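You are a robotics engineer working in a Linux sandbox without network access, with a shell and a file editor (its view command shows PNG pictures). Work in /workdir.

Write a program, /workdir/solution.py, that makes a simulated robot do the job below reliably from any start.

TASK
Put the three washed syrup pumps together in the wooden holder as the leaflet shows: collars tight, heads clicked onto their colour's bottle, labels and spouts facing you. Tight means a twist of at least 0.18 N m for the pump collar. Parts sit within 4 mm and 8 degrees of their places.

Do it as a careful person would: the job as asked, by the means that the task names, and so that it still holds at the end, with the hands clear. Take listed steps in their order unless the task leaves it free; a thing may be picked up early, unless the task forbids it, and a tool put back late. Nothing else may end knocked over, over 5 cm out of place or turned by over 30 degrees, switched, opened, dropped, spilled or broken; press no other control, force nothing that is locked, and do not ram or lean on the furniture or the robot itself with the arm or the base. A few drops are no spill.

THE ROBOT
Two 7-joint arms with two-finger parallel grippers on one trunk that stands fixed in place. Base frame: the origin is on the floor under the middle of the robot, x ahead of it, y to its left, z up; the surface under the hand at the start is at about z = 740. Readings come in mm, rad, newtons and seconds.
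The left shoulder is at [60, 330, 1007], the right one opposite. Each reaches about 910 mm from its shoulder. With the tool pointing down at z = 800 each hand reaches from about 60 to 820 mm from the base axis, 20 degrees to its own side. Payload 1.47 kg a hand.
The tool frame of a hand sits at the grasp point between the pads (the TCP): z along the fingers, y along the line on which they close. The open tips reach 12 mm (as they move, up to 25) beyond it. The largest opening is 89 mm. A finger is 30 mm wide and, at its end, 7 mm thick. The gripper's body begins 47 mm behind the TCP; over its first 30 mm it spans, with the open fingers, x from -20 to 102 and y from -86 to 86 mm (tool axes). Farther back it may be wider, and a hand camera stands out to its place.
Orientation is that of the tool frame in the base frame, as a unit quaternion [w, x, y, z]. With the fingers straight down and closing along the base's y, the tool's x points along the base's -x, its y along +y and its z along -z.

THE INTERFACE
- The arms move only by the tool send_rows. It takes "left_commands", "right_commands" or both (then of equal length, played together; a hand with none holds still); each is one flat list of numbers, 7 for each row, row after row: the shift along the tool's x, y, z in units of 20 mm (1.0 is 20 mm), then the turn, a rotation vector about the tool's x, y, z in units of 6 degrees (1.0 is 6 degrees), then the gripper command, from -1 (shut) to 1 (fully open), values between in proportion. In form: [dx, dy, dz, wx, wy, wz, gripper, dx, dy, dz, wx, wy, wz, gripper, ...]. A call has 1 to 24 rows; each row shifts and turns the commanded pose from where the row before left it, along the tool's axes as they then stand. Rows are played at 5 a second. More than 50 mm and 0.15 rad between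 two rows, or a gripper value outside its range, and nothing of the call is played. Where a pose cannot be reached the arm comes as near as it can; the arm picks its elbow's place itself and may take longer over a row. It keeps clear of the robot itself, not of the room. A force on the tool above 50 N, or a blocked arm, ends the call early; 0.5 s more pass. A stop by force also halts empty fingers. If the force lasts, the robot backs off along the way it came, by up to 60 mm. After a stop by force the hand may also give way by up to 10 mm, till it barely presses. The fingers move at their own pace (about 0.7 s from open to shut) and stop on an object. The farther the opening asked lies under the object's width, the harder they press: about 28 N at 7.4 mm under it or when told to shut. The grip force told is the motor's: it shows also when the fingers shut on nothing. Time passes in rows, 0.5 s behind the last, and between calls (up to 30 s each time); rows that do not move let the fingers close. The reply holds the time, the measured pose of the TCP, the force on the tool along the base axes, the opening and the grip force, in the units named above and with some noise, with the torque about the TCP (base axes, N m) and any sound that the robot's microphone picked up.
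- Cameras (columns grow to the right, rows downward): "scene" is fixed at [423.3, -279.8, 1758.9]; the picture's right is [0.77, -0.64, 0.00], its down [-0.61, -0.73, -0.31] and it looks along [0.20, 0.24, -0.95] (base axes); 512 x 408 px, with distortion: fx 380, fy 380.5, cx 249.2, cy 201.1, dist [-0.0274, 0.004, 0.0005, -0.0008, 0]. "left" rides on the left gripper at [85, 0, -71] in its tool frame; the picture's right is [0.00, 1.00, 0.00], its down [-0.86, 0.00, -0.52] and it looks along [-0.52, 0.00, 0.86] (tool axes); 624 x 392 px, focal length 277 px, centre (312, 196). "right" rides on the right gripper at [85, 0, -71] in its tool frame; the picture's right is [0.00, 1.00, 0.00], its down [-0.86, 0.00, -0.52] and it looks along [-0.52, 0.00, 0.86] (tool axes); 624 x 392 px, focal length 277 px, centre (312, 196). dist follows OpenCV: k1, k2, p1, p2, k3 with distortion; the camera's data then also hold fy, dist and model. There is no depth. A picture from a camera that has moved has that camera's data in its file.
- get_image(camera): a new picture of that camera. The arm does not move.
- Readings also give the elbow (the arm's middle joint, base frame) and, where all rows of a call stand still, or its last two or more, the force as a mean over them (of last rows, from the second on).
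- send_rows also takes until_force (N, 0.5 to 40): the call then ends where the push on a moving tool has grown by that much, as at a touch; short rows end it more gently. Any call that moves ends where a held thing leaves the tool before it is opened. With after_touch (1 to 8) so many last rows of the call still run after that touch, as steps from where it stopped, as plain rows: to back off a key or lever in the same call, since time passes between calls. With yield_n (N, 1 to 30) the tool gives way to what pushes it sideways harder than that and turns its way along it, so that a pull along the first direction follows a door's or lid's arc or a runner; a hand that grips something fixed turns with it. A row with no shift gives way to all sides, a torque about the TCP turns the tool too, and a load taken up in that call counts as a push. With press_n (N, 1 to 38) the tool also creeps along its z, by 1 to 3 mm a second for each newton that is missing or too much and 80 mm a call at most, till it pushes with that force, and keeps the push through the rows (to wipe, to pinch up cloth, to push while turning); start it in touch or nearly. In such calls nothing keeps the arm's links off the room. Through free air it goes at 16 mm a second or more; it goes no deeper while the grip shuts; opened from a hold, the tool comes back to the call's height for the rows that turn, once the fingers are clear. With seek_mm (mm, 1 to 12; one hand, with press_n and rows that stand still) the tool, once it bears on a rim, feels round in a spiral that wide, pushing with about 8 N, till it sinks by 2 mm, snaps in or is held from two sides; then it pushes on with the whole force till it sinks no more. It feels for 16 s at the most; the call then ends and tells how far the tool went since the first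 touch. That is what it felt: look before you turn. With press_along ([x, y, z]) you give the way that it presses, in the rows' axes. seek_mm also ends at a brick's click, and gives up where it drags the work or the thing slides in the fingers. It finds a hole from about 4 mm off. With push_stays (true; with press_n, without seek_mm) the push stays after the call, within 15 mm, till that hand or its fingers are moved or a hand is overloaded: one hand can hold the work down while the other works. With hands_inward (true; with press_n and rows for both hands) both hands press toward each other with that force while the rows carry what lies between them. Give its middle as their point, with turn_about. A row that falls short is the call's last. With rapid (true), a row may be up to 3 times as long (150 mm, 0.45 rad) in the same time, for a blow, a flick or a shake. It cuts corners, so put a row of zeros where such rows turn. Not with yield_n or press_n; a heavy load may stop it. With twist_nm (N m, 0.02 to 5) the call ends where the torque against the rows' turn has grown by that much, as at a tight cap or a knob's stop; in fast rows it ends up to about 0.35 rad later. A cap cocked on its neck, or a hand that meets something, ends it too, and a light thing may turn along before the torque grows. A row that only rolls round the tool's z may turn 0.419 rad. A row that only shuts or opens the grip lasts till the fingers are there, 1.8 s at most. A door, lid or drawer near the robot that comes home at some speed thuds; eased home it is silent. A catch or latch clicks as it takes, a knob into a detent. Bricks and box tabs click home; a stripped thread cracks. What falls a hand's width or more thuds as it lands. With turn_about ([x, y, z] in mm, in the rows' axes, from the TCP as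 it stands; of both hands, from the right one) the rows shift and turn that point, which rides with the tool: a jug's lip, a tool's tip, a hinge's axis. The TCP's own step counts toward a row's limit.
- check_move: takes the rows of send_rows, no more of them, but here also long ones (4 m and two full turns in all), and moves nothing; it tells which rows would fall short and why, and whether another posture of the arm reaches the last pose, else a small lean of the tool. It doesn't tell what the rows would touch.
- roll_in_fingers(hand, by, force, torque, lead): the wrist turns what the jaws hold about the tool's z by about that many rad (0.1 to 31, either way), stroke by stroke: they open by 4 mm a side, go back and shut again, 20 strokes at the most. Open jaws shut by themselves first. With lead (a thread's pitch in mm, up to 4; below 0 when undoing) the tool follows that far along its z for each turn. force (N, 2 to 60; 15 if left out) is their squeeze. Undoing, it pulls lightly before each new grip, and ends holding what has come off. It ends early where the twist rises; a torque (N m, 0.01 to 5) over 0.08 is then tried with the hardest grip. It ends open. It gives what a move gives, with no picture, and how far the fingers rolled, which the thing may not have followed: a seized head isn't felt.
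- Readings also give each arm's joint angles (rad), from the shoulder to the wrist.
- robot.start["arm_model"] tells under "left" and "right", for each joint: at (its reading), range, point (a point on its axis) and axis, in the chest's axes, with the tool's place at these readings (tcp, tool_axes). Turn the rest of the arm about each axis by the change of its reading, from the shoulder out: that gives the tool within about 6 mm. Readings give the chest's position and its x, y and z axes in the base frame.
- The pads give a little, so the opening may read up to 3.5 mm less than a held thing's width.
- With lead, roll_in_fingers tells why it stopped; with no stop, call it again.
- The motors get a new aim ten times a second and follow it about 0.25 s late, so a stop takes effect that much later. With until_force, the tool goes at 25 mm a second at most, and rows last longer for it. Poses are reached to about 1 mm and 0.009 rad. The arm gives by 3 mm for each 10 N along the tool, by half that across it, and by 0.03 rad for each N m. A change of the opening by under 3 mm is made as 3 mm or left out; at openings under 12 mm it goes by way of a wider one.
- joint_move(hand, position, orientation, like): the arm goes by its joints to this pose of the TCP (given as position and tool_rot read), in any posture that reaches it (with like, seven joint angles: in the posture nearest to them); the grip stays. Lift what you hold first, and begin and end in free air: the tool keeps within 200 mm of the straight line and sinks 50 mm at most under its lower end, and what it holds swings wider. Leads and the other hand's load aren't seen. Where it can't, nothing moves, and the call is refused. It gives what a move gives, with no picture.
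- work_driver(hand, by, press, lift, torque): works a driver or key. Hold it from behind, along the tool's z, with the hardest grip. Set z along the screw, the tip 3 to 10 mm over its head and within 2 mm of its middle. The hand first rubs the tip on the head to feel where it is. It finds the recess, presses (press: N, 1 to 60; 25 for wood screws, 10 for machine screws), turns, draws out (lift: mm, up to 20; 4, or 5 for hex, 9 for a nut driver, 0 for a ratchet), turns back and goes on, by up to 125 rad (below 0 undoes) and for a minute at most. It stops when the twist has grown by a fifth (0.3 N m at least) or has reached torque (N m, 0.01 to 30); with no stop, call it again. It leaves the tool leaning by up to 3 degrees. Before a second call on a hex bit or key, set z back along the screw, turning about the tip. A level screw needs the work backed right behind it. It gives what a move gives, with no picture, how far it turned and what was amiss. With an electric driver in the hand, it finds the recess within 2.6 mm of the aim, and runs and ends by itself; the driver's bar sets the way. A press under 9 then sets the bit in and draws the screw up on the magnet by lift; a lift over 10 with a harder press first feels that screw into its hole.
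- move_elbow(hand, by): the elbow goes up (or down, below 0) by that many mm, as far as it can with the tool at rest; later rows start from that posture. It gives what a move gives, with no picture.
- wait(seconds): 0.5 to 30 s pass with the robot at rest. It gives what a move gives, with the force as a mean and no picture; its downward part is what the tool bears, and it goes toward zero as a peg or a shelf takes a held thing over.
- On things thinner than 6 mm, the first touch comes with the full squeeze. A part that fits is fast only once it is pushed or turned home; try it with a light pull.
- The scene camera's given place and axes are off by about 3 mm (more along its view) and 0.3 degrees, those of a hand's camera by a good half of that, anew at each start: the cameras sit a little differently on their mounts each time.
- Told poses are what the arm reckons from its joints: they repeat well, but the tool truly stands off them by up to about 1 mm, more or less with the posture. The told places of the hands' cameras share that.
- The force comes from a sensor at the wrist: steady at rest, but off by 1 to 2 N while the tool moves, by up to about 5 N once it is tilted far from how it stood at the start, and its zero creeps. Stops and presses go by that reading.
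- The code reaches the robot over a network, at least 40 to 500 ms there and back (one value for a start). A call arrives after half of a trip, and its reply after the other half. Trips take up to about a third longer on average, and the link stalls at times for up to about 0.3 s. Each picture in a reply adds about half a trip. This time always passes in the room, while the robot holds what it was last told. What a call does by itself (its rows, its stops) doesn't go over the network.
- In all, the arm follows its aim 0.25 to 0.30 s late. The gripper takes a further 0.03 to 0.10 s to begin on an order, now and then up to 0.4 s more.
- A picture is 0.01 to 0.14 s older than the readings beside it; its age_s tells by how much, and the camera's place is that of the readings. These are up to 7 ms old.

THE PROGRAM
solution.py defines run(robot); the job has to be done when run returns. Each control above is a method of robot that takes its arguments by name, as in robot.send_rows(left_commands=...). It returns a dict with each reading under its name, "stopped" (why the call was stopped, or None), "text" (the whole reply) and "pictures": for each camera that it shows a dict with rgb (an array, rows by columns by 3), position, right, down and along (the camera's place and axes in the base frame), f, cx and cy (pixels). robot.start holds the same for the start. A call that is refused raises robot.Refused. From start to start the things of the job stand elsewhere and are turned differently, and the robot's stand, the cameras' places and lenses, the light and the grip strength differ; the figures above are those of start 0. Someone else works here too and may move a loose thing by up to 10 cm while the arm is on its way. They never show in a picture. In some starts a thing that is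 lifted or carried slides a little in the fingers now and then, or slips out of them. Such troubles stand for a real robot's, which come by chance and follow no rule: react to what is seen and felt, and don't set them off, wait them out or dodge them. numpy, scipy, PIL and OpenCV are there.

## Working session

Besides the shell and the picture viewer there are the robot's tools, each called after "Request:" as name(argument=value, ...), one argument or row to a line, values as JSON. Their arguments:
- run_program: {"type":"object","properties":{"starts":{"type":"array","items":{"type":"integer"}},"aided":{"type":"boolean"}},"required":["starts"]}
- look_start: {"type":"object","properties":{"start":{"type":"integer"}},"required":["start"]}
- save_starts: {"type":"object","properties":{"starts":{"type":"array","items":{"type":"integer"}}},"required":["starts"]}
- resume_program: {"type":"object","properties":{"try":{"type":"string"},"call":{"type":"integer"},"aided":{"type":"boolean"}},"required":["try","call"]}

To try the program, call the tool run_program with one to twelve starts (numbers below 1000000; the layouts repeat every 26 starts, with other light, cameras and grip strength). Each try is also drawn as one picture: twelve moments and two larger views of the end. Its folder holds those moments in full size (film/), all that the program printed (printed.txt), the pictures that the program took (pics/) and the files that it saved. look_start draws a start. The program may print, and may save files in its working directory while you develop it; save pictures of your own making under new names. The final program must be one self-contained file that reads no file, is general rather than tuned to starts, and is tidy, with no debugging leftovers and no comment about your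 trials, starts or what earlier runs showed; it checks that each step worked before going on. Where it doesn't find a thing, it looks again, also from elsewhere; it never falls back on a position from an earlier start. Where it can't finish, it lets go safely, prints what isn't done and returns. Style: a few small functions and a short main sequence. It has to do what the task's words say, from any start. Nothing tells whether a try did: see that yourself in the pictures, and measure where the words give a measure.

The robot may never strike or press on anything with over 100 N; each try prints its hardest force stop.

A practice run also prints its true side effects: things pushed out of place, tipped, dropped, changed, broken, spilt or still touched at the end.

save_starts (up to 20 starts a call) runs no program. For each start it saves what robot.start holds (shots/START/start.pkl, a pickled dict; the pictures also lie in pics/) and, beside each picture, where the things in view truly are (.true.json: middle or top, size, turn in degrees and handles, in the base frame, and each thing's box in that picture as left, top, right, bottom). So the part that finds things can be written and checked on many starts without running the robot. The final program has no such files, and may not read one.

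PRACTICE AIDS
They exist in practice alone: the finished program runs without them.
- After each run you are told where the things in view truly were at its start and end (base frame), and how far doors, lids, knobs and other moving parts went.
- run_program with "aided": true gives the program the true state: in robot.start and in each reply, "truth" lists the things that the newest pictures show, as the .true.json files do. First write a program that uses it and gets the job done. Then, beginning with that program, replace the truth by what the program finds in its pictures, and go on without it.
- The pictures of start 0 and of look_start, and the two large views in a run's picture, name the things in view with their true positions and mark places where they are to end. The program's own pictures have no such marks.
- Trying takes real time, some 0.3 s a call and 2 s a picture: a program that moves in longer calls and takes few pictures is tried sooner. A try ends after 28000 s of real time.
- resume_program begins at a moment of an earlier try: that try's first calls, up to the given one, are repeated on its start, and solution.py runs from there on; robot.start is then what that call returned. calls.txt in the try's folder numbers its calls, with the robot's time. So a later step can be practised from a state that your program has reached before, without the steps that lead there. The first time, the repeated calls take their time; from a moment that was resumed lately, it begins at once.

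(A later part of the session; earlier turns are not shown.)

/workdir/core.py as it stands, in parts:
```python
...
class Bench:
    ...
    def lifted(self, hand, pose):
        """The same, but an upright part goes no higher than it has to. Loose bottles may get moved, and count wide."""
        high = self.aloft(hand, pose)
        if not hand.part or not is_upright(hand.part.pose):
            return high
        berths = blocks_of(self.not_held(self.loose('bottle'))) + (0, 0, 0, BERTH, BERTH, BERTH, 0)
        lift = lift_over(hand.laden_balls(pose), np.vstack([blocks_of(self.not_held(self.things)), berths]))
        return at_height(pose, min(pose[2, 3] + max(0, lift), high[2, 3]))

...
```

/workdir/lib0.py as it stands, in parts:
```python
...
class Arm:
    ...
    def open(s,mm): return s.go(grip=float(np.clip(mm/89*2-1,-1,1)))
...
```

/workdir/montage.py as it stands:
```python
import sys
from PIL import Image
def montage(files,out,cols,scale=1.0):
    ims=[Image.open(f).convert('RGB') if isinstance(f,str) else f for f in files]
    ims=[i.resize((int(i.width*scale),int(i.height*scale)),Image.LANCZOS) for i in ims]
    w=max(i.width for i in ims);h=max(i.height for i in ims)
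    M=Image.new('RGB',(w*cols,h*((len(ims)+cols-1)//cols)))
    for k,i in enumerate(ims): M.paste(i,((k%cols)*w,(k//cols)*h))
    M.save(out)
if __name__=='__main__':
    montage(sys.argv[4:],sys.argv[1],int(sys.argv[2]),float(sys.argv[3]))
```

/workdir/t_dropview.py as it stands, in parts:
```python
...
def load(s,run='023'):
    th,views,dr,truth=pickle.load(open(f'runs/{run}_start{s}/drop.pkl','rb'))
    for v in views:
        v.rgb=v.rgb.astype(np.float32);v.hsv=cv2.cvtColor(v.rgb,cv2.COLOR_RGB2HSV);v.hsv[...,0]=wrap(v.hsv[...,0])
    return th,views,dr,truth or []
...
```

View /workdir/runs/067_start538/film.png

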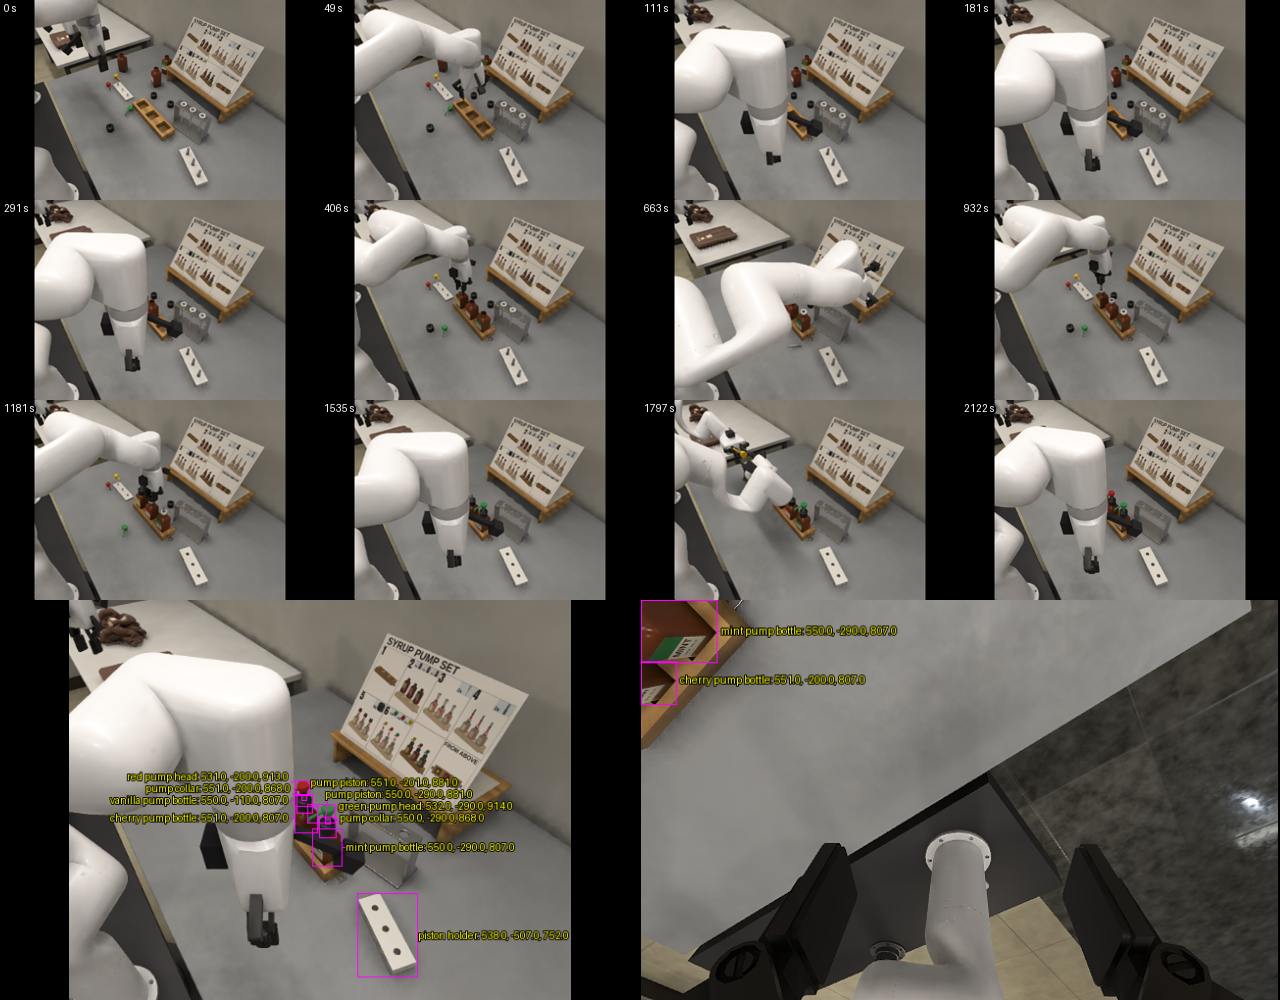

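```bash
cd /workdir && grep -A3 'straighten yellow' runs/067_start538/log.txt | cut -c1-150; python - <<'E'
p='src/g_bench.py';s=open(p).read()
a='The same, but an upright part goes no higher than it has to. Loose bottles may get moved, and count wide.'
assert a in s
open(p,'w').write(s.replace(a,'The same, but an upright part is carried no higher than need be, with a wide berth round loose bottles.'))
E
./build.sh; cp core.py solution.py; rm -rf src_v68; cp -r src src_v68; echo '[]' > inject.json; grep -n -E 'open\(|pickle|import|print\(' solution.py; python -c "import solution"; wc -l solution.py
```

```text
[821 2019s] straighten yellow
[826 2032s]   fit#162 measure_head head 0.64 top [ 549.7 -109.   925.2] d [ 1.2 -0.2  0.2] r [ 0.8  0.6 -4.5] tilt 1.4 yaw 177
[826 2032s]   fit#163 measure_head head 0.70 top [ 549.9 -109.   925.2] d [-0.2 -0.  -0. ] r [ 0.2 -1.2  1.2] tilt 1.5 yaw 178
[826 2032s] straighten red
8:from contextlib import suppress
9:from dataclasses import dataclass, field
10:from itertools import cycle, product
12:import cv2
13:import numpy as np
14:from scipy.ndimage import gaussian_filter1d
15:from scipy.spatial import ConvexHull
16:from scipy.spatial.transform import Rotation
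1859:            print(f'Setback: {trouble}.')
1866:            print(f'Not done: the {colour} pump lacks its {", ".join(KINDS[len(pump):])}.')
1868:            print(f'Not done: the {colour} head stands crooked.')
1875 solution.py
```

Request:
run_program(
  starts=[541,542,544,545,546,547,548,549,550,551,552,553],
)

```text
start 541: the program ran to its end; ended at 1278 s after 589 calls; force stops 0; side effects: none; picture: runs/068_start541/film.png
truly, at the start (base frame, mm): vanilla pump bottle middle [623.0, 180.0, 803.0], turned -43.0 degrees; pump barrel middle [686.0, -370.0, 816.0], turned -103.0 degrees; pump piston middle [455.0, -527.0, 776.0], turned -68.0 degrees; cherry pump bottle middle [748.0, -36.0, 803.0], turned 107.0 degrees; pump barrel middle [674.0, -418.0, 816.0], turned -103.0 degrees; pump piston middle [474.0, -573.0, 776.0], turned -68.0 degrees; mint pump bottle middle [753.0, -156.0, 803.0], turned 3.0 degrees; pump barrel middle [663.0, -467.0, 816.0], turned -103.0 degrees; pump piston middle [493.0, -619.0, 776.0], turned -68.0 degrees; pump collar middle [663.0, -148.0, 753.0], turned 74.0 degrees; yellow pump head middle [465.0, 161.0, 752.0], turned -134.0 degrees; pump collar middle [708.0, 77.0, 753.0], turned -76.0 degrees; red pump head middle [600.0, -34.0, 764.0], turned 55.0 degrees; pump collar middle [834.0, 171.0, 753.0], turned 19.0 degrees; green pump head middle [456.0, -54.0, 752.0], turned 27.0 degrees; peg board middle [585.0, 10.0, 756.0], turned -90.0 degrees
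truly, at the end (base frame, mm): vanilla pump bottle middle [550.0, -160.0, 807.0], turned -89.0 degrees; cherry pump bottle middle [550.0, -250.0, 807.0], turned -89.0 degrees; mint pump bottle middle [550.0, -340.0, 807.0], turned -89.0 degrees; pump collar middle [550.0, -160.0, 868.0], turned 71.0 degrees; yellow pump head middle [532.0, -160.0, 913.0], turned -90.0 degrees; pump collar middle [550.0, -250.0, 868.0], turned -142.0 degrees; red pump head middle [533.0, -250.0, 914.0], turned -90.0 degrees; pump collar middle [550.0, -340.0, 868.0], turned -71.0 degrees; green pump head middle [532.0, -340.0, 915.0], turned -91.0 degrees; piston holder middle [474.0, -573.0, 752.0], turned -68.0 degrees

start 542: the program ran to its end; ended at 1592 s after 627 calls; force stops 0; side effects: none; picture: runs/068_start542/film.png
truly, at the start (base frame, mm): vanilla pump bottle middle [734.0, 52.0, 803.0], turned 10.0 degrees; pump barrel middle [645.0, -364.0, 816.0], turned -66.0 degrees; pump piston middle [431.0, -397.0, 776.0], turned -62.0 degrees; cherry pump bottle middle [800.0, 183.0, 803.0], turned -81.0 degrees; pump barrel middle [665.0, -410.0, 816.0], turned -66.0 degrees; pump piston middle [455.0, -442.0, 776.0], turned -62.0 degrees; mint pump bottle middle [711.0, -63.0, 803.0], turned 15.0 degrees; pump barrel middle [685.0, -455.0, 816.0], turned -66.0 degrees; pump piston middle [478.0, -486.0, 776.0], turned -62.0 degrees; pump collar middle [650.0, -133.0, 753.0], turned -103.0 degrees; yellow pump head middle [661.0, -247.0, 752.0], turned 37.0 degrees; pump collar middle [701.0, 162.0, 753.0], turned 103.0 degrees; red pump head middle [459.0, -172.0, 752.0], turned -142.0 degrees; pump collar middle [549.0, 2.0, 753.0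], turned 1.0 degrees; green pump head middle [475.0, 25.0, 764.0], turned -114.0 degrees; peg board middle [472.0, -8.0, 756.0], turned -100.0 degrees
truly, at the end (base frame, mm): vanilla pump bottle middle [550.0, -110.0, 807.0], turned -90.0 degrees; cherry pump bottle middle [550.0, -200.0, 807.0], turned -90.0 degrees; mint pump bottle middle [550.0, -290.0, 807.0], turned -89.0 degrees; pump collar middle [550.0, -200.0, 868.0], turned -106.0 degrees; yellow pump head middle [532.0, -110.0, 914.0], turned -88.0 degrees; pump collar middle [550.0, -290.0, 868.0], turned 12.0 degrees; red pump head middle [532.0, -201.0, 914.0], turned -88.0 degrees; pump collar middle [550.0, -110.0, 868.0], turned 57.0 degrees; green pump head middle [532.0, -290.0, 914.0], turned -90.0 degrees; piston holder middle [455.0, -442.0, 752.0], turned -62.0 degrees

start 544: the program ran to its end; ended at 1359 s after 628 calls; force stops 0; side effects: none; picture: runs/068_start544/film.png
truly, at the start (base frame, mm): vanilla pump bottle middle [683.0, 227.0, 803.0], turned 66.0 degrees; pump barrel middle [704.0, -117.0, 816.0], turned -100.0 degrees; pump piston middle [412.0, -251.0, 776.0], turned -57.0 degrees; cherry pump bottle middle [662.0, 70.0, 803.0], turned -152.0 degrees; pump barrel middle [695.0, -166.0, 816.0], turned -100.0 degrees; pump piston middle [439.0, -292.0, 776.0], turned -57.0 degrees; mint pump bottle middle [753.0, -11.0, 803.0], turned -106.0 degrees; pump barrel middle [686.0, -215.0, 816.0], turned -100.0 degrees; pump piston middle [467.0, -334.0, 776.0], turned -57.0 degrees; pump collar middle [603.0, 229.0, 753.0], turned 17.0 degrees; yellow pump head middle [473.0, 97.0, 752.0], turned -83.0 degrees; pump collar middle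 [426.0, 19.0, 753.0], turned -164.0 degrees; red pump head middle [674.0, 362.0, 752.0], turned -71.0 degrees; pump collar middle [832.0, 245.0, 753.0], turned -105.0 degrees; green pump head middle [444.0, -58.0, 752.0], turned -143.0 degrees; drying stand middle [695.0, -166.0, 805.0], turned -100.0 degrees
truly, at the end (base frame, mm): vanilla pump bottle middle [550.0, 41.0, 807.0], turned -90.0 degrees; cherry pump bottle middle [550.0, -50.0, 807.0], turned -90.0 degrees; mint pump bottle middle [550.0, -140.0, 807.0], turned -89.0 degrees; pump collar middle [550.0, 41.0, 868.0], turned -13.0 degrees; yellow pump head middle [531.0, 41.0, 912.0], turned -90.0 degrees; pump collar middle [550.0, -50.0, 868.0], turned 162.0 degrees; red pump head middle [532.0, -50.0, 914.0], turned -88.0 degrees; pump collar middle [550.0, -140.0, 868.0], turned -170.0 degrees; green pump head middle [532.0, -140.0, 913.0], turned -88.0 degrees; piston holder middle [439.0, -292.0, 752.0], turned -57.0 degrees

start 545: the program ran to its end; ended at 1716 s after 701 calls; force stops 0; side effects: none; picture: runs/068_start545/film.png
truly, at the start (base frame, mm): vanilla pump bottle middle [883.0, 0.0, 803.0], turned 90.0 degrees; pump barrel middle [664.0, -388.0, 816.0], turned -65.0 degrees; pump piston middle [448.0, -443.0, 776.0], turned -86.0 degrees; cherry pump bottle middle [701.0, -182.0, 803.0], turned 30.0 degrees; pump barrel middle [684.0, -433.0, 816.0], turned -65.0 degrees; pump piston middle [452.0, -493.0, 776.0], turned -86.0 degrees; mint pump bottle middle [389.0, -9.0, 803.0], turned 25.0 degrees; pump barrel middle [705.0, -479.0, 816.0], turned -65.0 degrees; pump piston middle [455.0, -543.0, 776.0], turned -86.0 degrees;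 pump collar middle [680.0, 146.0, 753.0], turned -42.0 degrees; yellow pump head middle [421.0, 67.0, 752.0], turned -83.0 degrees; pump collar middle [604.0, -103.0, 753.0], turned 121.0 degrees; red pump head middle [522.0, 112.0, 752.0], turned -96.0 degrees; pump collar middle [683.0, -293.0, 753.0], turned -33.0 degrees; green pump head middle [633.0, -27.0, 752.0], turned 60.0 degrees; peg board middle [530.0, -20.0, 756.0], turned -90.0 degrees
truly, at the end (base frame, mm): vanilla pump bottle middle [550.0, -210.0, 807.0], turned -89.0 degrees; cherry pump bottle middle [550.0, -300.0, 807.0], turned -89.0 degrees; mint pump bottle middle [551.0, -390.0, 807.0], turned -90.0 degrees; pump collar middle [550.0, -210.0, 868.0], turned -106.0 degrees; yellow pump head middle [533.0, -210.0, 914.0], turned -89.0 degrees; pump collar middle [550.0, -300.0, 868.0], turned 98.0 degrees; red pump head middle [532.0, -301.0, 914.0], turned -89.0 degrees; pump collar middle [551.0, -390.0, 868.0], turned 22.0 degrees; green pump head middle [533.0, -389.0, 914.0], turned -91.0 degrees; piston holder middle [452.0, -493.0, 752.0], turned -86.0 degrees
Setback: the bottle slipped out of the fingers.
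Setback: the head slipped out of the fingers.

start 546: the program ran to its end; ended at 1691 s after 641 calls; force stops 0; side effects: none; picture: runs/068_start546/film.png
truly, at the start (base frame, mm): vanilla pump bottle middle [654.0, -138.0, 803.0], turned 105.0 degrees; pump barrel middle [668.0, -249.0, 816.0], turned -54.0 degrees; pump piston middle [438.0, -284.0, 776.0], turned -96.0 degrees; cherry pump bottle middle [629.0, 150.0, 803.0], turned -43.0 degrees; pump barrel middle [697.0, -290.0, 816.0], turned -54.0 degrees; pump piston middle [432.0, -334.0, 776.0], turned -96.0 degrees; mint pump bottle middle [689.0, 258.0, 803.0], turned -112.0 degrees; pump barrel middle [727.0, -331.0, 816.0], turned -54.0 degrees; pump piston middle [427.0, -384.0, 776.0], turned -96.0 degrees; pump collar middle [689.0, 43.0, 753.0], turned 91.0 degrees; yellow pump head middle [706.0, -42.0, 752.0], turned -115.0 degrees; pump collar middle [464.0, -106.0, 753.0], turned 165.0 degrees; red pump head middle [510.0, 346.0, 752.0], turned -153.0 degrees; pump collar middle [620.0, 302.0, 753.0], turned -83.0 degrees; green pump head middle [749.0, 104.0, 752.0], turned 159.0 degrees; peg board middle [530.0, 180.0, 756.0], turned -90.0 degrees
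truly, at the end (base frame, mm): vanilla pump bottle middle [550.0, -10.0, 807.0], turned -89.0 degrees; cherry pump bottle middle [550.0, -100.0, 807.0], turned -90.0 degrees; mint pump bottle middle [550.0, -190.0, 807.0], turned -90.0 degrees; pump collar middle [550.0, -100.0, 868.0], turned 36.0 degrees; yellow pump head middle [532.0, -11.0, 914.0], turned -89.0 degrees; pump collar middle [550.0, -190.0, 868.0], turned 121.0 degrees; red pump head middle [532.0, -100.0, 914.0], turned -90.0 degrees; pump collar middle [550.0, -10.0, 868.0], turned -132.0 degrees; green pump head middle [532.0, -191.0, 914.0], turned -89.0 degrees; piston holder middle [432.0, -334.0, 752.0], turned -96.0 degrees
Setback: the collar slipped out of the fingers.

start 547: the program ran to its end; ended at 1359 s after 580 calls; force stops 0; side effects: none; picture: runs/068_start547/film.png
truly, at the start (base frame, mm): vanilla pump bottle middle [641.0, 156.0, 803.0], turned -133.0 degrees; pump barrel middle [667.0, -193.0, 816.0], turned -53.0 degrees; pump piston middle [447.0, -319.0, 776.0], turned -126.0 degrees; cherry pump bottle middle [377.0, 112.0, 803.0], turned -131.0 degrees; pump barrel middle [698.0, -233.0, 816.0], turned -53.0 degrees; pump piston middle [418.0, -360.0, 776.0], turned -126.0 degrees; mint pump bottle middle [760.0, -57.0, 803.0], turned -153.0 degrees; pump barrel middle [728.0, -273.0, 816.0], turned -53.0 degrees; pump piston middle [389.0, -400.0, 776.0], turned -126.0 degrees; pump collar middle [427.0, -68.0, 753.0], turned 52.0 degrees; yellow pump head middle [801.0, 207.0, 752.0], turned 50.0 degrees; pump collar middle [656.0, 44.0, 753.0], turned -20.0 degrees; red pump head middle [755.0, 66.0, 752.0], turned -162.0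 degrees; pump collar middle [512.0, 319.0, 753.0], turned 65.0 degrees; green pump head middle [736.0, 266.0, 752.0], turned 89.0 degrees; peg board middle [530.0, 130.0, 756.0], turned -90.0 degrees
truly, at the end (base frame, mm): vanilla pump bottle middle [550.0, -60.0, 807.0], turned -89.0 degrees; cherry pump bottle middle [550.0, -150.0, 807.0], turned -90.0 degrees; mint pump bottle middle [550.0, -240.0, 807.0], turned -89.0 degrees; pump collar middle [550.0, -150.0, 868.0], turned 21.0 degrees; yellow pump head middle [532.0, -59.0, 914.0], turned -90.0 degrees; pump collar middle [550.0, -240.0, 868.0], turned -70.0 degrees; red pump head middle [532.0, -150.0, 914.0], turned -89.0 degrees; pump collar middle [550.0, -60.0, 868.0], turned -4.0 degrees; green pump head middle [532.0, -240.0, 914.0], turned -90.0 degrees; piston holder middle [418.0, -360.0, 752.0], turned -126.0 degrees

start 548: the program ran to its end; ended at 1183 s after 537 calls; force stops 0; side effects: none; picture: runs/068_start548/film.png
truly, at the start (base frame, mm): vanilla pump bottle middle [768.0, 217.0, 803.0], turned -137.0 degrees; pump barrel middle [661.0, -363.0, 816.0], turned -91.0 degrees; pump piston middle [535.0, -466.0, 776.0], turned -81.0 degrees; cherry pump bottle middle [813.0, 128.0, 803.0], turned -82.0 degrees; pump barrel middle [661.0, -413.0, 816.0], turned -91.0 degrees; pump piston middle [543.0, -516.0, 776.0], turned -81.0 degrees; mint pump bottle middle [669.0, -44.0, 803.0], turned -77.0 degrees; pump barrel middle [660.0, -463.0, 816.0], turned -91.0 degrees; pump piston middle [551.0, -565.0, 776.0], turned -81.0 degrees; pump collar middle [410.0, -176.0, 753.0], turned -153.0 degrees; yellow pump head middle [432.0, 72.0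, 752.0], turned -28.0 degrees; pump collar middle [600.0, 94.0, 753.0], turned 12.0 degrees; red pump head middle [620.0, 231.0, 752.0], turned 133.0 degrees; pump collar middle [685.0, -214.0, 753.0], turned 78.0 degrees; green pump head middle [782.0, 17.0, 752.0], turned 15.0 degrees; peg board middle [530.0, 80.0, 756.0], turned -90.0 degrees
truly, at the end (base frame, mm): vanilla pump bottle middle [550.0, -110.0, 807.0], turned -89.0 degrees; cherry pump bottle middle [551.0, -199.0, 807.0], turned -90.0 degrees; mint pump bottle middle [550.0, -290.0, 807.0], turned -89.0 degrees; pump collar middle [550.0, -110.0, 868.0], turned -177.0 degrees; yellow pump head middle [533.0, -110.0, 914.0], turned -90.0 degrees; pump collar middle [551.0, -199.0, 868.0], turned 6.0 degrees; red pump head middle [532.0, -200.0, 913.0], turned -91.0 degrees; pump collar middle [550.0, -290.0, 868.0], turned 30.0 degrees; green pump head middle [532.0, -289.0, 914.0], turned -93.0 degrees; piston holder middle [543.0, -516.0, 752.0], turned -81.0 degrees

start 549: the program ran to its end; ended at 1417 s after 611 calls; force stops 0; side effects: none; picture: runs/068_start549/film.png
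truly, at the start (base frame, mm): vanilla pump bottle middle [734.0, 2.0, 803.0], turned 152.0 degrees; pump barrel middle [705.0, -320.0, 816.0], turned -118.0 degrees; pump piston middle [455.0, -403.0, 776.0], turned -79.0 degrees; cherry pump bottle middle [638.0, 48.0, 803.0], turned -37.0 degrees; pump barrel middle [682.0, -364.0, 816.0], turned -118.0 degrees; pump piston middle [464.0, -453.0, 776.0], turned -79.0 degrees; mint pump bottle middle [581.0, 297.0, 803.0], turned -129.0 degrees; pump barrel middle [658.0, -408.0, 816.0], turned -118.0 degrees; pump piston middle [473.0, -502.0, 776.0], turned -79.0 degrees; pump collar middle [402.0, 106.0, 753.0], turned -60.0 degrees; yellow pump head middle [461.0, -87.0, 752.0], turned 48.0 degrees; pump collar middle [751.0, 248.0, 753.0], turned 87.0 degrees; red pump head middle [657.0, -83.0, 752.0], turned -100.0 degrees; pump collar middle [635.0, 192.0, 753.0], turned 162.0 degrees; green pump head middle [471.0, -189.0, 752.0], turned 103.0 degrees; peg board middle [530.0, 80.0, 756.0], turned -90.0 degrees
truly, at the end (base frame, mm): vanilla pump bottle middle [551.0, -110.0, 807.0], turned -90.0 degrees; cherry pump bottle middle [550.0, -199.0, 807.0], turned -90.0 degrees; pump piston middle [550.0, -199.0, 881.0], turned -40.0 degrees; mint pump bottle middle [551.0, -290.0, 807.0], turned -90.0 degrees; pump collar middle [551.0, -110.0, 868.0], turned -94.0 degrees; yellow pump head middle [533.0, -110.0, 914.0], turned -89.0 degrees; pump collar middle [551.0, -290.0, 868.0], turned 5.0 degrees; red pump head middle [532.0, -199.0, 913.0], turned -90.0 degrees; pump collar middle [550.0, -199.0, 868.0], turned 95.0 degrees; green pump head middle [533.0, -291.0, 914.0], turned -89.0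 degrees; piston holder middle [464.0, -453.0, 752.0], turned -79.0 degrees
Setback: the right hand met something on its way down.

start 550: the program ran to its end; ended at 1347 s after 601 calls; force stops 0; side effects: none; picture: runs/068_start550/film.png
truly, at the start (base frame, mm): vanilla pump bottle middle [464.0, 40.0, 803.0], turned 108.0 degrees; pump barrel middle [729.0, -170.0, 816.0], turned -70.0 degrees; pump piston middle [575.0, -267.0, 776.0], turned -117.0 degrees; cherry pump bottle middle [683.0, 274.0, 803.0], turned -70.0 degrees; pump barrel middle [746.0, -217.0, 816.0], turned -70.0 degrees; pump piston middle [552.0, -312.0, 776.0], turned -117.0 degrees; mint pump bottle middle [390.0, 129.0, 803.0], turned -48.0 degrees; pump barrel middle [764.0, -264.0, 816.0], turned -70.0 degrees; pump piston middle [529.0, -356.0, 776.0], turned -117.0 degrees; pump collar middle [698.0, -39.0, 753.0], turned 18.0 degrees; yellow pump head middle [515.0, -134.0, 752.0], turned 84.0 degrees; pump collar middle [782.0, -17.0, 753.0], turned 8.0 degrees; red pump head middle [530.0, 324.0, 752.0], turned 177.0 degrees; pump collar middle [760.0, 189.0, 753.0], turned -145.0 degrees; green pump head middle [853.0, 242.0, 752.0], turned 122.0 degrees; piston holder middle [552.0, -312.0, 752.0], turned -117.0 degrees
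truly, at the end (base frame, mm): vanilla pump bottle middle [600.0, 40.0, 807.0], turned -89.0 degrees; pump piston middle [600.0, 40.0, 881.0], turned -86.0 degrees; cherry pump bottle middle [600.0, -50.0, 807.0], turned -88.0 degrees; mint pump bottle middle [600.0, -140.0, 807.0], turned -89.0 degrees; pump collar middle [600.0, -50.0, 868.0], turned -5.0 degrees; yellow pump head middle [582.0, 41.0, 914.0], turned -91.0 degrees; pump collar middle [600.0, -140.0, 868.0], turned 2.0 degrees; red pump head middle [582.0, -50.0, 914.0], turned -91.0 degrees; pump collar middle [600.0, 40.0, 868.0], turned -176.0 degrees; green pump head middle [582.0, -139.0, 914.0], turned -91.0 degrees

start 551: the program ran to its end; ended at 1175 s after 540 calls; force stops 0; side effects: none; picture: runs/068_start551/film.png
truly, at the start (base frame, mm): vanilla pump bottle middle [309.0, -141.0, 803.0], turned -23.0 degrees; pump barrel middle [739.0, -279.0, 816.0], turned -105.0 degrees; pump piston middle [600.0, -472.0, 776.0], turned -89.0 degrees; cherry pump bottle middle [792.0, 107.0, 803.0], turned 4.0 degrees; pump barrel middle [726.0, -328.0, 816.0], turned -105.0 degrees; pump piston middle [601.0, -522.0, 776.0], turned -89.0 degrees; mint pump bottle middle [653.0, -45.0, 803.0], turned -131.0 degrees; pump barrel middle [713.0, -376.0, 816.0], turned -105.0 degrees; pump piston middle [602.0, -572.0, 776.0], turned -89.0 degrees; pump collar middle [720.0, 83.0, 753.0], turned 99.0 degrees; yellow pump head middle [440.0, -126.0, 752.0], turned 154.0 degrees; pump collar middle [717.0, -195.0, 753.0], turned -74.0 degrees; red pump head middle [793.0, 212.0, 752.0], turned 136.0 degrees; pump collar middle [545.0, 213.0, 753.0], turned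 39.0 degrees; green pump head middle [629.0, 221.0, 752.0], turned 171.0 degrees; peg board middle [530.0, 80.0, 756.0], turned -90.0 degrees
truly, at the end (base frame, mm): vanilla pump bottle middle [550.0, -110.0, 807.0], turned -90.0 degrees; cherry pump bottle middle [550.0, -200.0, 807.0], turned -89.0 degrees; mint pump bottle middle [550.0, -290.0, 807.0], turned -89.0 degrees; pump collar middle [550.0, -200.0, 868.0], turned 15.0 degrees; yellow pump head middle [532.0, -111.0, 913.0], turned -89.0 degrees; pump collar middle [550.0, -290.0, 868.0], turned 155.0 degrees; red pump head middle [532.0, -200.0, 914.0], turned -90.0 degrees; pump collar middle [550.0, -110.0, 868.0], turned 34.0 degrees; green pump head middle [533.0, -290.0, 914.0], turned -91.0 degrees; piston holder middle [601.0, -522.0, 752.0], turned -89.0 degrees

start 552: the program ran to its end; ended at 1484 s after 583 calls; force stops 0; side effects: none; picture: runs/068_start552/film.png
truly, at the start (base frame, mm): vanilla pump bottle middle [454.0, -14.0, 803.0], turned 93.0 degrees; pump barrel middle [719.0, -117.0, 816.0], turned -53.0 degrees; pump piston middle [487.0, -225.0, 776.0], turned -91.0 degrees; cherry pump bottle middle [730.0, 138.0, 803.0], turned -44.0 degrees; pump barrel middle [750.0, -157.0, 816.0], turned -53.0 degrees; pump piston middle [486.0, -275.0, 776.0], turned -91.0 degrees; mint pump bottle middle [601.0, 381.0, 803.0], turned -101.0 degrees; pump barrel middle [780.0, -197.0, 816.0], turned -53.0 degrees; pump piston middle [486.0, -325.0, 776.0], turned -91.0 degrees; pump collar middle [814.0, 156.0, 753.0], turned 140.0 degrees; yellow pump head middle [484.0, 158.0, 752.0], turned 18.0 degrees; pump collar middle [711.0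, 51.0, 753.0], turned 175.0 degrees; red pump head middle [740.0, 338.0, 752.0], turned 101.0 degrees; pump collar middle [805.0, 41.0, 753.0], turned -25.0 degrees; green pump head middle [765.0, 269.0, 752.0], turned -12.0 degrees; piston holder middle [486.0, -275.0, 752.0], turned -91.0 degrees
truly, at the end (base frame, mm): vanilla pump bottle middle [600.0, 40.0, 807.0], turned -89.0 degrees; cherry pump bottle middle [600.0, -50.0, 807.0], turned -89.0 degrees; mint pump bottle middle [600.0, -140.0, 807.0], turned -90.0 degrees; pump collar middle [600.0, -50.0, 868.0], turned 93.0 degrees; yellow pump head middle [582.0, 39.0, 913.0], turned -88.0 degrees; pump collar middle [600.0, 40.0, 868.0], turned 148.0 degrees; red pump head middle [582.0, -50.0, 914.0], turned -89.0 degrees; pump collar middle [600.0, -140.0, 868.0], turned -59.0 degrees; green pump head middle [582.0, -140.0, 914.0], turned -89.0 degrees; piston holder middle [486.0, -275.0, 752.0], turned -91.0 degrees

start 553: the program ran to its end; ended at 2114 s after 935 calls; force stops 0; side effects: none; picture: runs/068_start553/film.png
truly, at the start (base frame, mm): vanilla pump bottle middle [794.0, 278.0, 803.0], turned -60.0 degrees; pump barrel middle [692.0, -184.0, 816.0], turned -72.0 degrees; pump piston middle [562.0, -342.0, 776.0], turned -102.0 degrees; cherry pump bottle middle [576.0, 333.0, 803.0], turned 8.0 degrees; pump barrel middle [708.0, -231.0, 816.0], turned -72.0 degrees; pump piston middle [551.0, -391.0, 776.0], turned -102.0 degrees; mint pump bottle middle [436.0, 62.0, 803.0], turned -162.0 degrees; pump barrel middle [723.0, -279.0, 816.0], turned -72.0 degrees; pump piston middle [541.0, -440.0, 776.0], turned -102.0 degrees; pump collar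 middle [612.0, 226.0, 753.0], turned -166.0 degrees; yellow pump head middle [461.0, 274.0, 752.0], turned -125.0 degrees; pump collar middle [753.0, -100.0, 753.0], turned 168.0 degrees; red pump head middle [436.0, 163.0, 752.0], turned -157.0 degrees; pump collar middle [617.0, -70.0, 753.0], turned 73.0 degrees; green pump head middle [685.0, 103.0, 752.0], turned 113.0 degrees; peg board middle [513.0, 186.0, 756.0], turned -93.0 degrees
truly, at the end (base frame, mm): vanilla pump bottle middle [550.0, -10.0, 807.0], turned -89.0 degrees; cherry pump bottle middle [550.0, -100.0, 807.0], turned -89.0 degrees; mint pump bottle middle [550.0, -190.0, 807.0], turned -90.0 degrees; pump collar middle [550.0, -100.0, 868.0], turned 154.0 degrees; yellow pump head middle [532.0, -10.0, 914.0], turned -89.0 degrees; pump collar middle [550.0, -10.0, 868.0], turned -160.0 degrees; red pump head middle [532.0, -100.0, 913.0], turned -91.0 degrees; pump collar middle [550.0, -190.0, 868.0], turned 102.0 degrees; green pump head middle [532.0, -190.0, 914.0], turned -89.0 degrees; piston holder middle [551.0, -391.0, 752.0], turned -102.0 degrees
Setback: the bottle slipped out of the fingers.
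Setback: the bottle slipped out of the fingers.
Setback: the bottle is not where it was.
Setback: the bottle slipped out of the fingers.
```

```bash
cd /workdir; ls runs/068_start549; head -3 runs/068_start549/calls.txt | cut -c1-200; grep -n -i -E 'roll_in' runs/068_start549/calls.txt | cut -c1-220; grep -c -i snap runs/068_start549/calls.txt; awk '{print $3,$4,$5}' runs/068_start549/calls.txt | cut -c1-40 | sort | uniq -c | sort -rn | head -8
```

```text
calls.txt
film
film.png
pics
printed.txt
solution.py
1 3.9 s joint_move
2 7.7 s joint_move
3 10.4 s send_rows
360:360 758.6 s roll_in_fingers
361:361 781.0 s roll_in_fingers
403:403 929.7 s roll_in_fingers
404:404 952.6 s roll_in_fingers
450:450 1106.3 s roll_in_fingers
451:451 1128.3 s roll_in_fingers
0
    476 s send_rows 
    125 s get_image 
      6 s roll_in_fingers 
      4 s joint_move 
```

View /workdir/runs/068_start549/film.png

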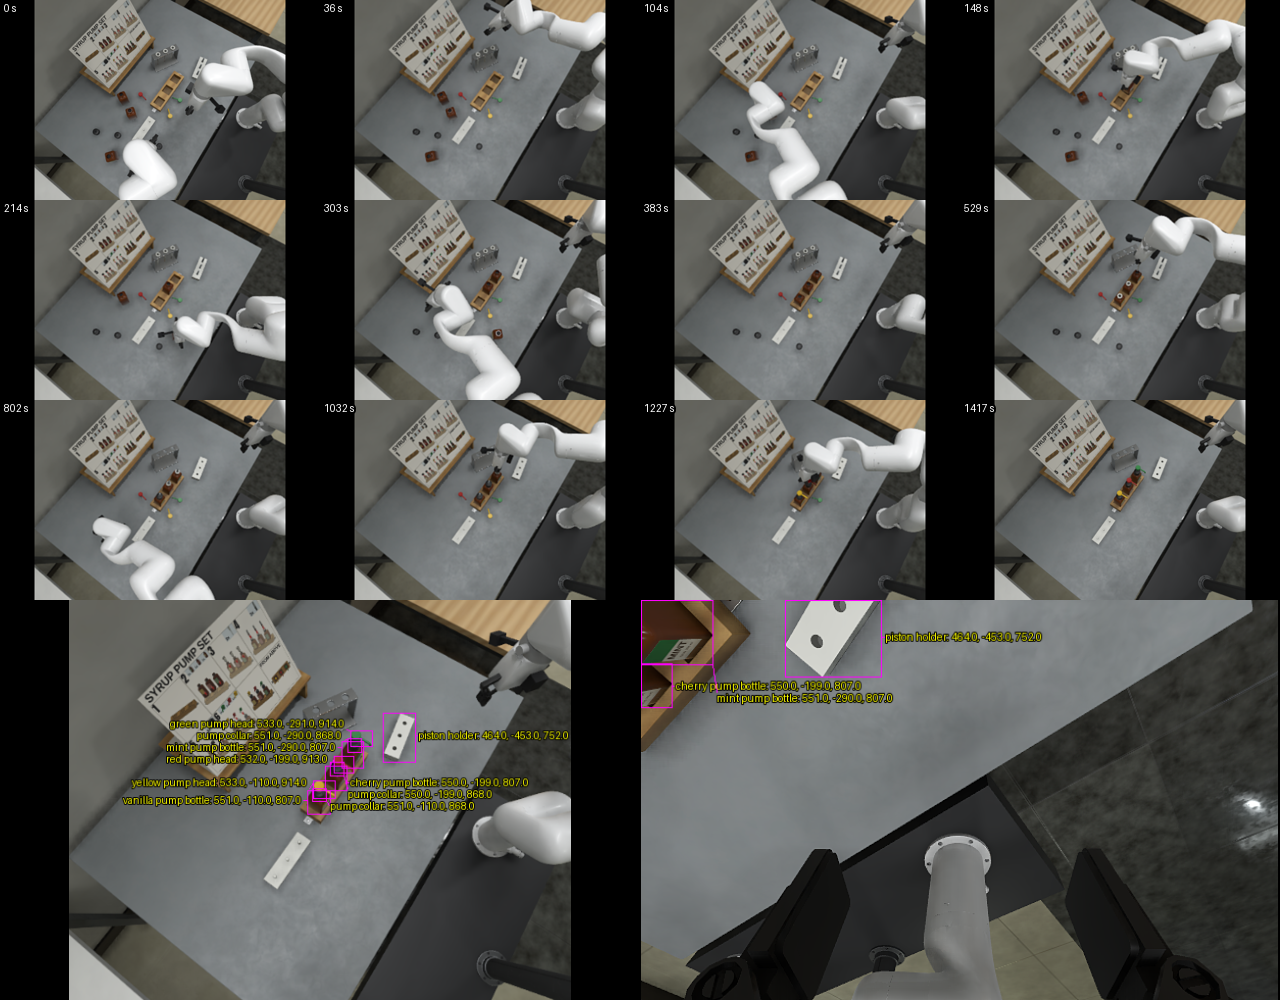

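```bash
cd /workdir && python - <<'E'
import glob,json,montage
from PIL import Image
d='runs/068_start549'
files=sorted([f for f in glob.glob(d+'/pics/*.png') if 'scene' not in f],key=lambda x:int(x.split('/')[-1].split('_')[0]))
rows=[(f.split('/')[-1][:-4],[round(v) for v in json.load(open(f[:-4]+'.json'))['position']]) for f in files]
for r in rows[18:56]: print(r[0],r[1],end=' | ')
E
```

```text
050_left [706, -3, 995] | 052_left [706, 0, 972] | 061_left [413, -63, 947] | 069_right [418, 57, 994] | 071_right [419, 56, 973] | 080_right [602, -201, 1057] | 092_right [602, -198, 993] | 096_left [650, 245, 991] | 098_left [648, 243, 972] | 106_left [413, -64, 943] | 116_right [418, 58, 993] | 118_right [418, 57, 972] | 126_right [551, -239, 1056] | 139_right [550, -242, 994] | 143_left [781, -26, 1021] | 145_left [782, -22, 1001] | 153_left [393, -42, 974] | 161_right [411, -64, 993] | 165_left [436, 289, 1104] | 167_left [598, 351, 1104] | 169_left [737, 289, 1104] | 172_left [738, 50, 1105] | 174_left [598, 110, 1104] | 176_left [437, 50, 1105] | 179_right [437, -439, 1104] | 181_right [598, -500, 1104] | 184_right [736, -442, 1105] | 186_right [736, -190, 1105] | 188_right [599, -250, 1104] | 190_right [437, -190, 1105] | 193_right [297, 63, 994] | 195_right [298, 60, 972] | 206_right [550, -163, 1059] | 214_right [552, -161, 993] | 218_left [437, 290, 1103] | 220_left [597, 350, 1106] | 222_left [737, 290, 1103] | 227_left [737, 49, 1104] | 
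```

```bash
cd /workdir && python - <<'E'
import montage
from PIL import Image
d='runs/068_start549/pics/'
montage.montage([Image.open(d+n+'.png').convert('RGB') for n in ('153_left','161_right','176_left','193_right')],'v/a.png',2)
E
sed -n 158,166p runs/068_start549/calls.txt
```

```text
158 329.8 s send_rows
159 330.1 s get_image
160 342.0 s send_rows
161 342.3 s get_image
162 344.3 s send_rows
163 344.5 s get_image
164 346.0 s send_rows
165 347.2 s send_rows
166 348.4 s send_rows
```

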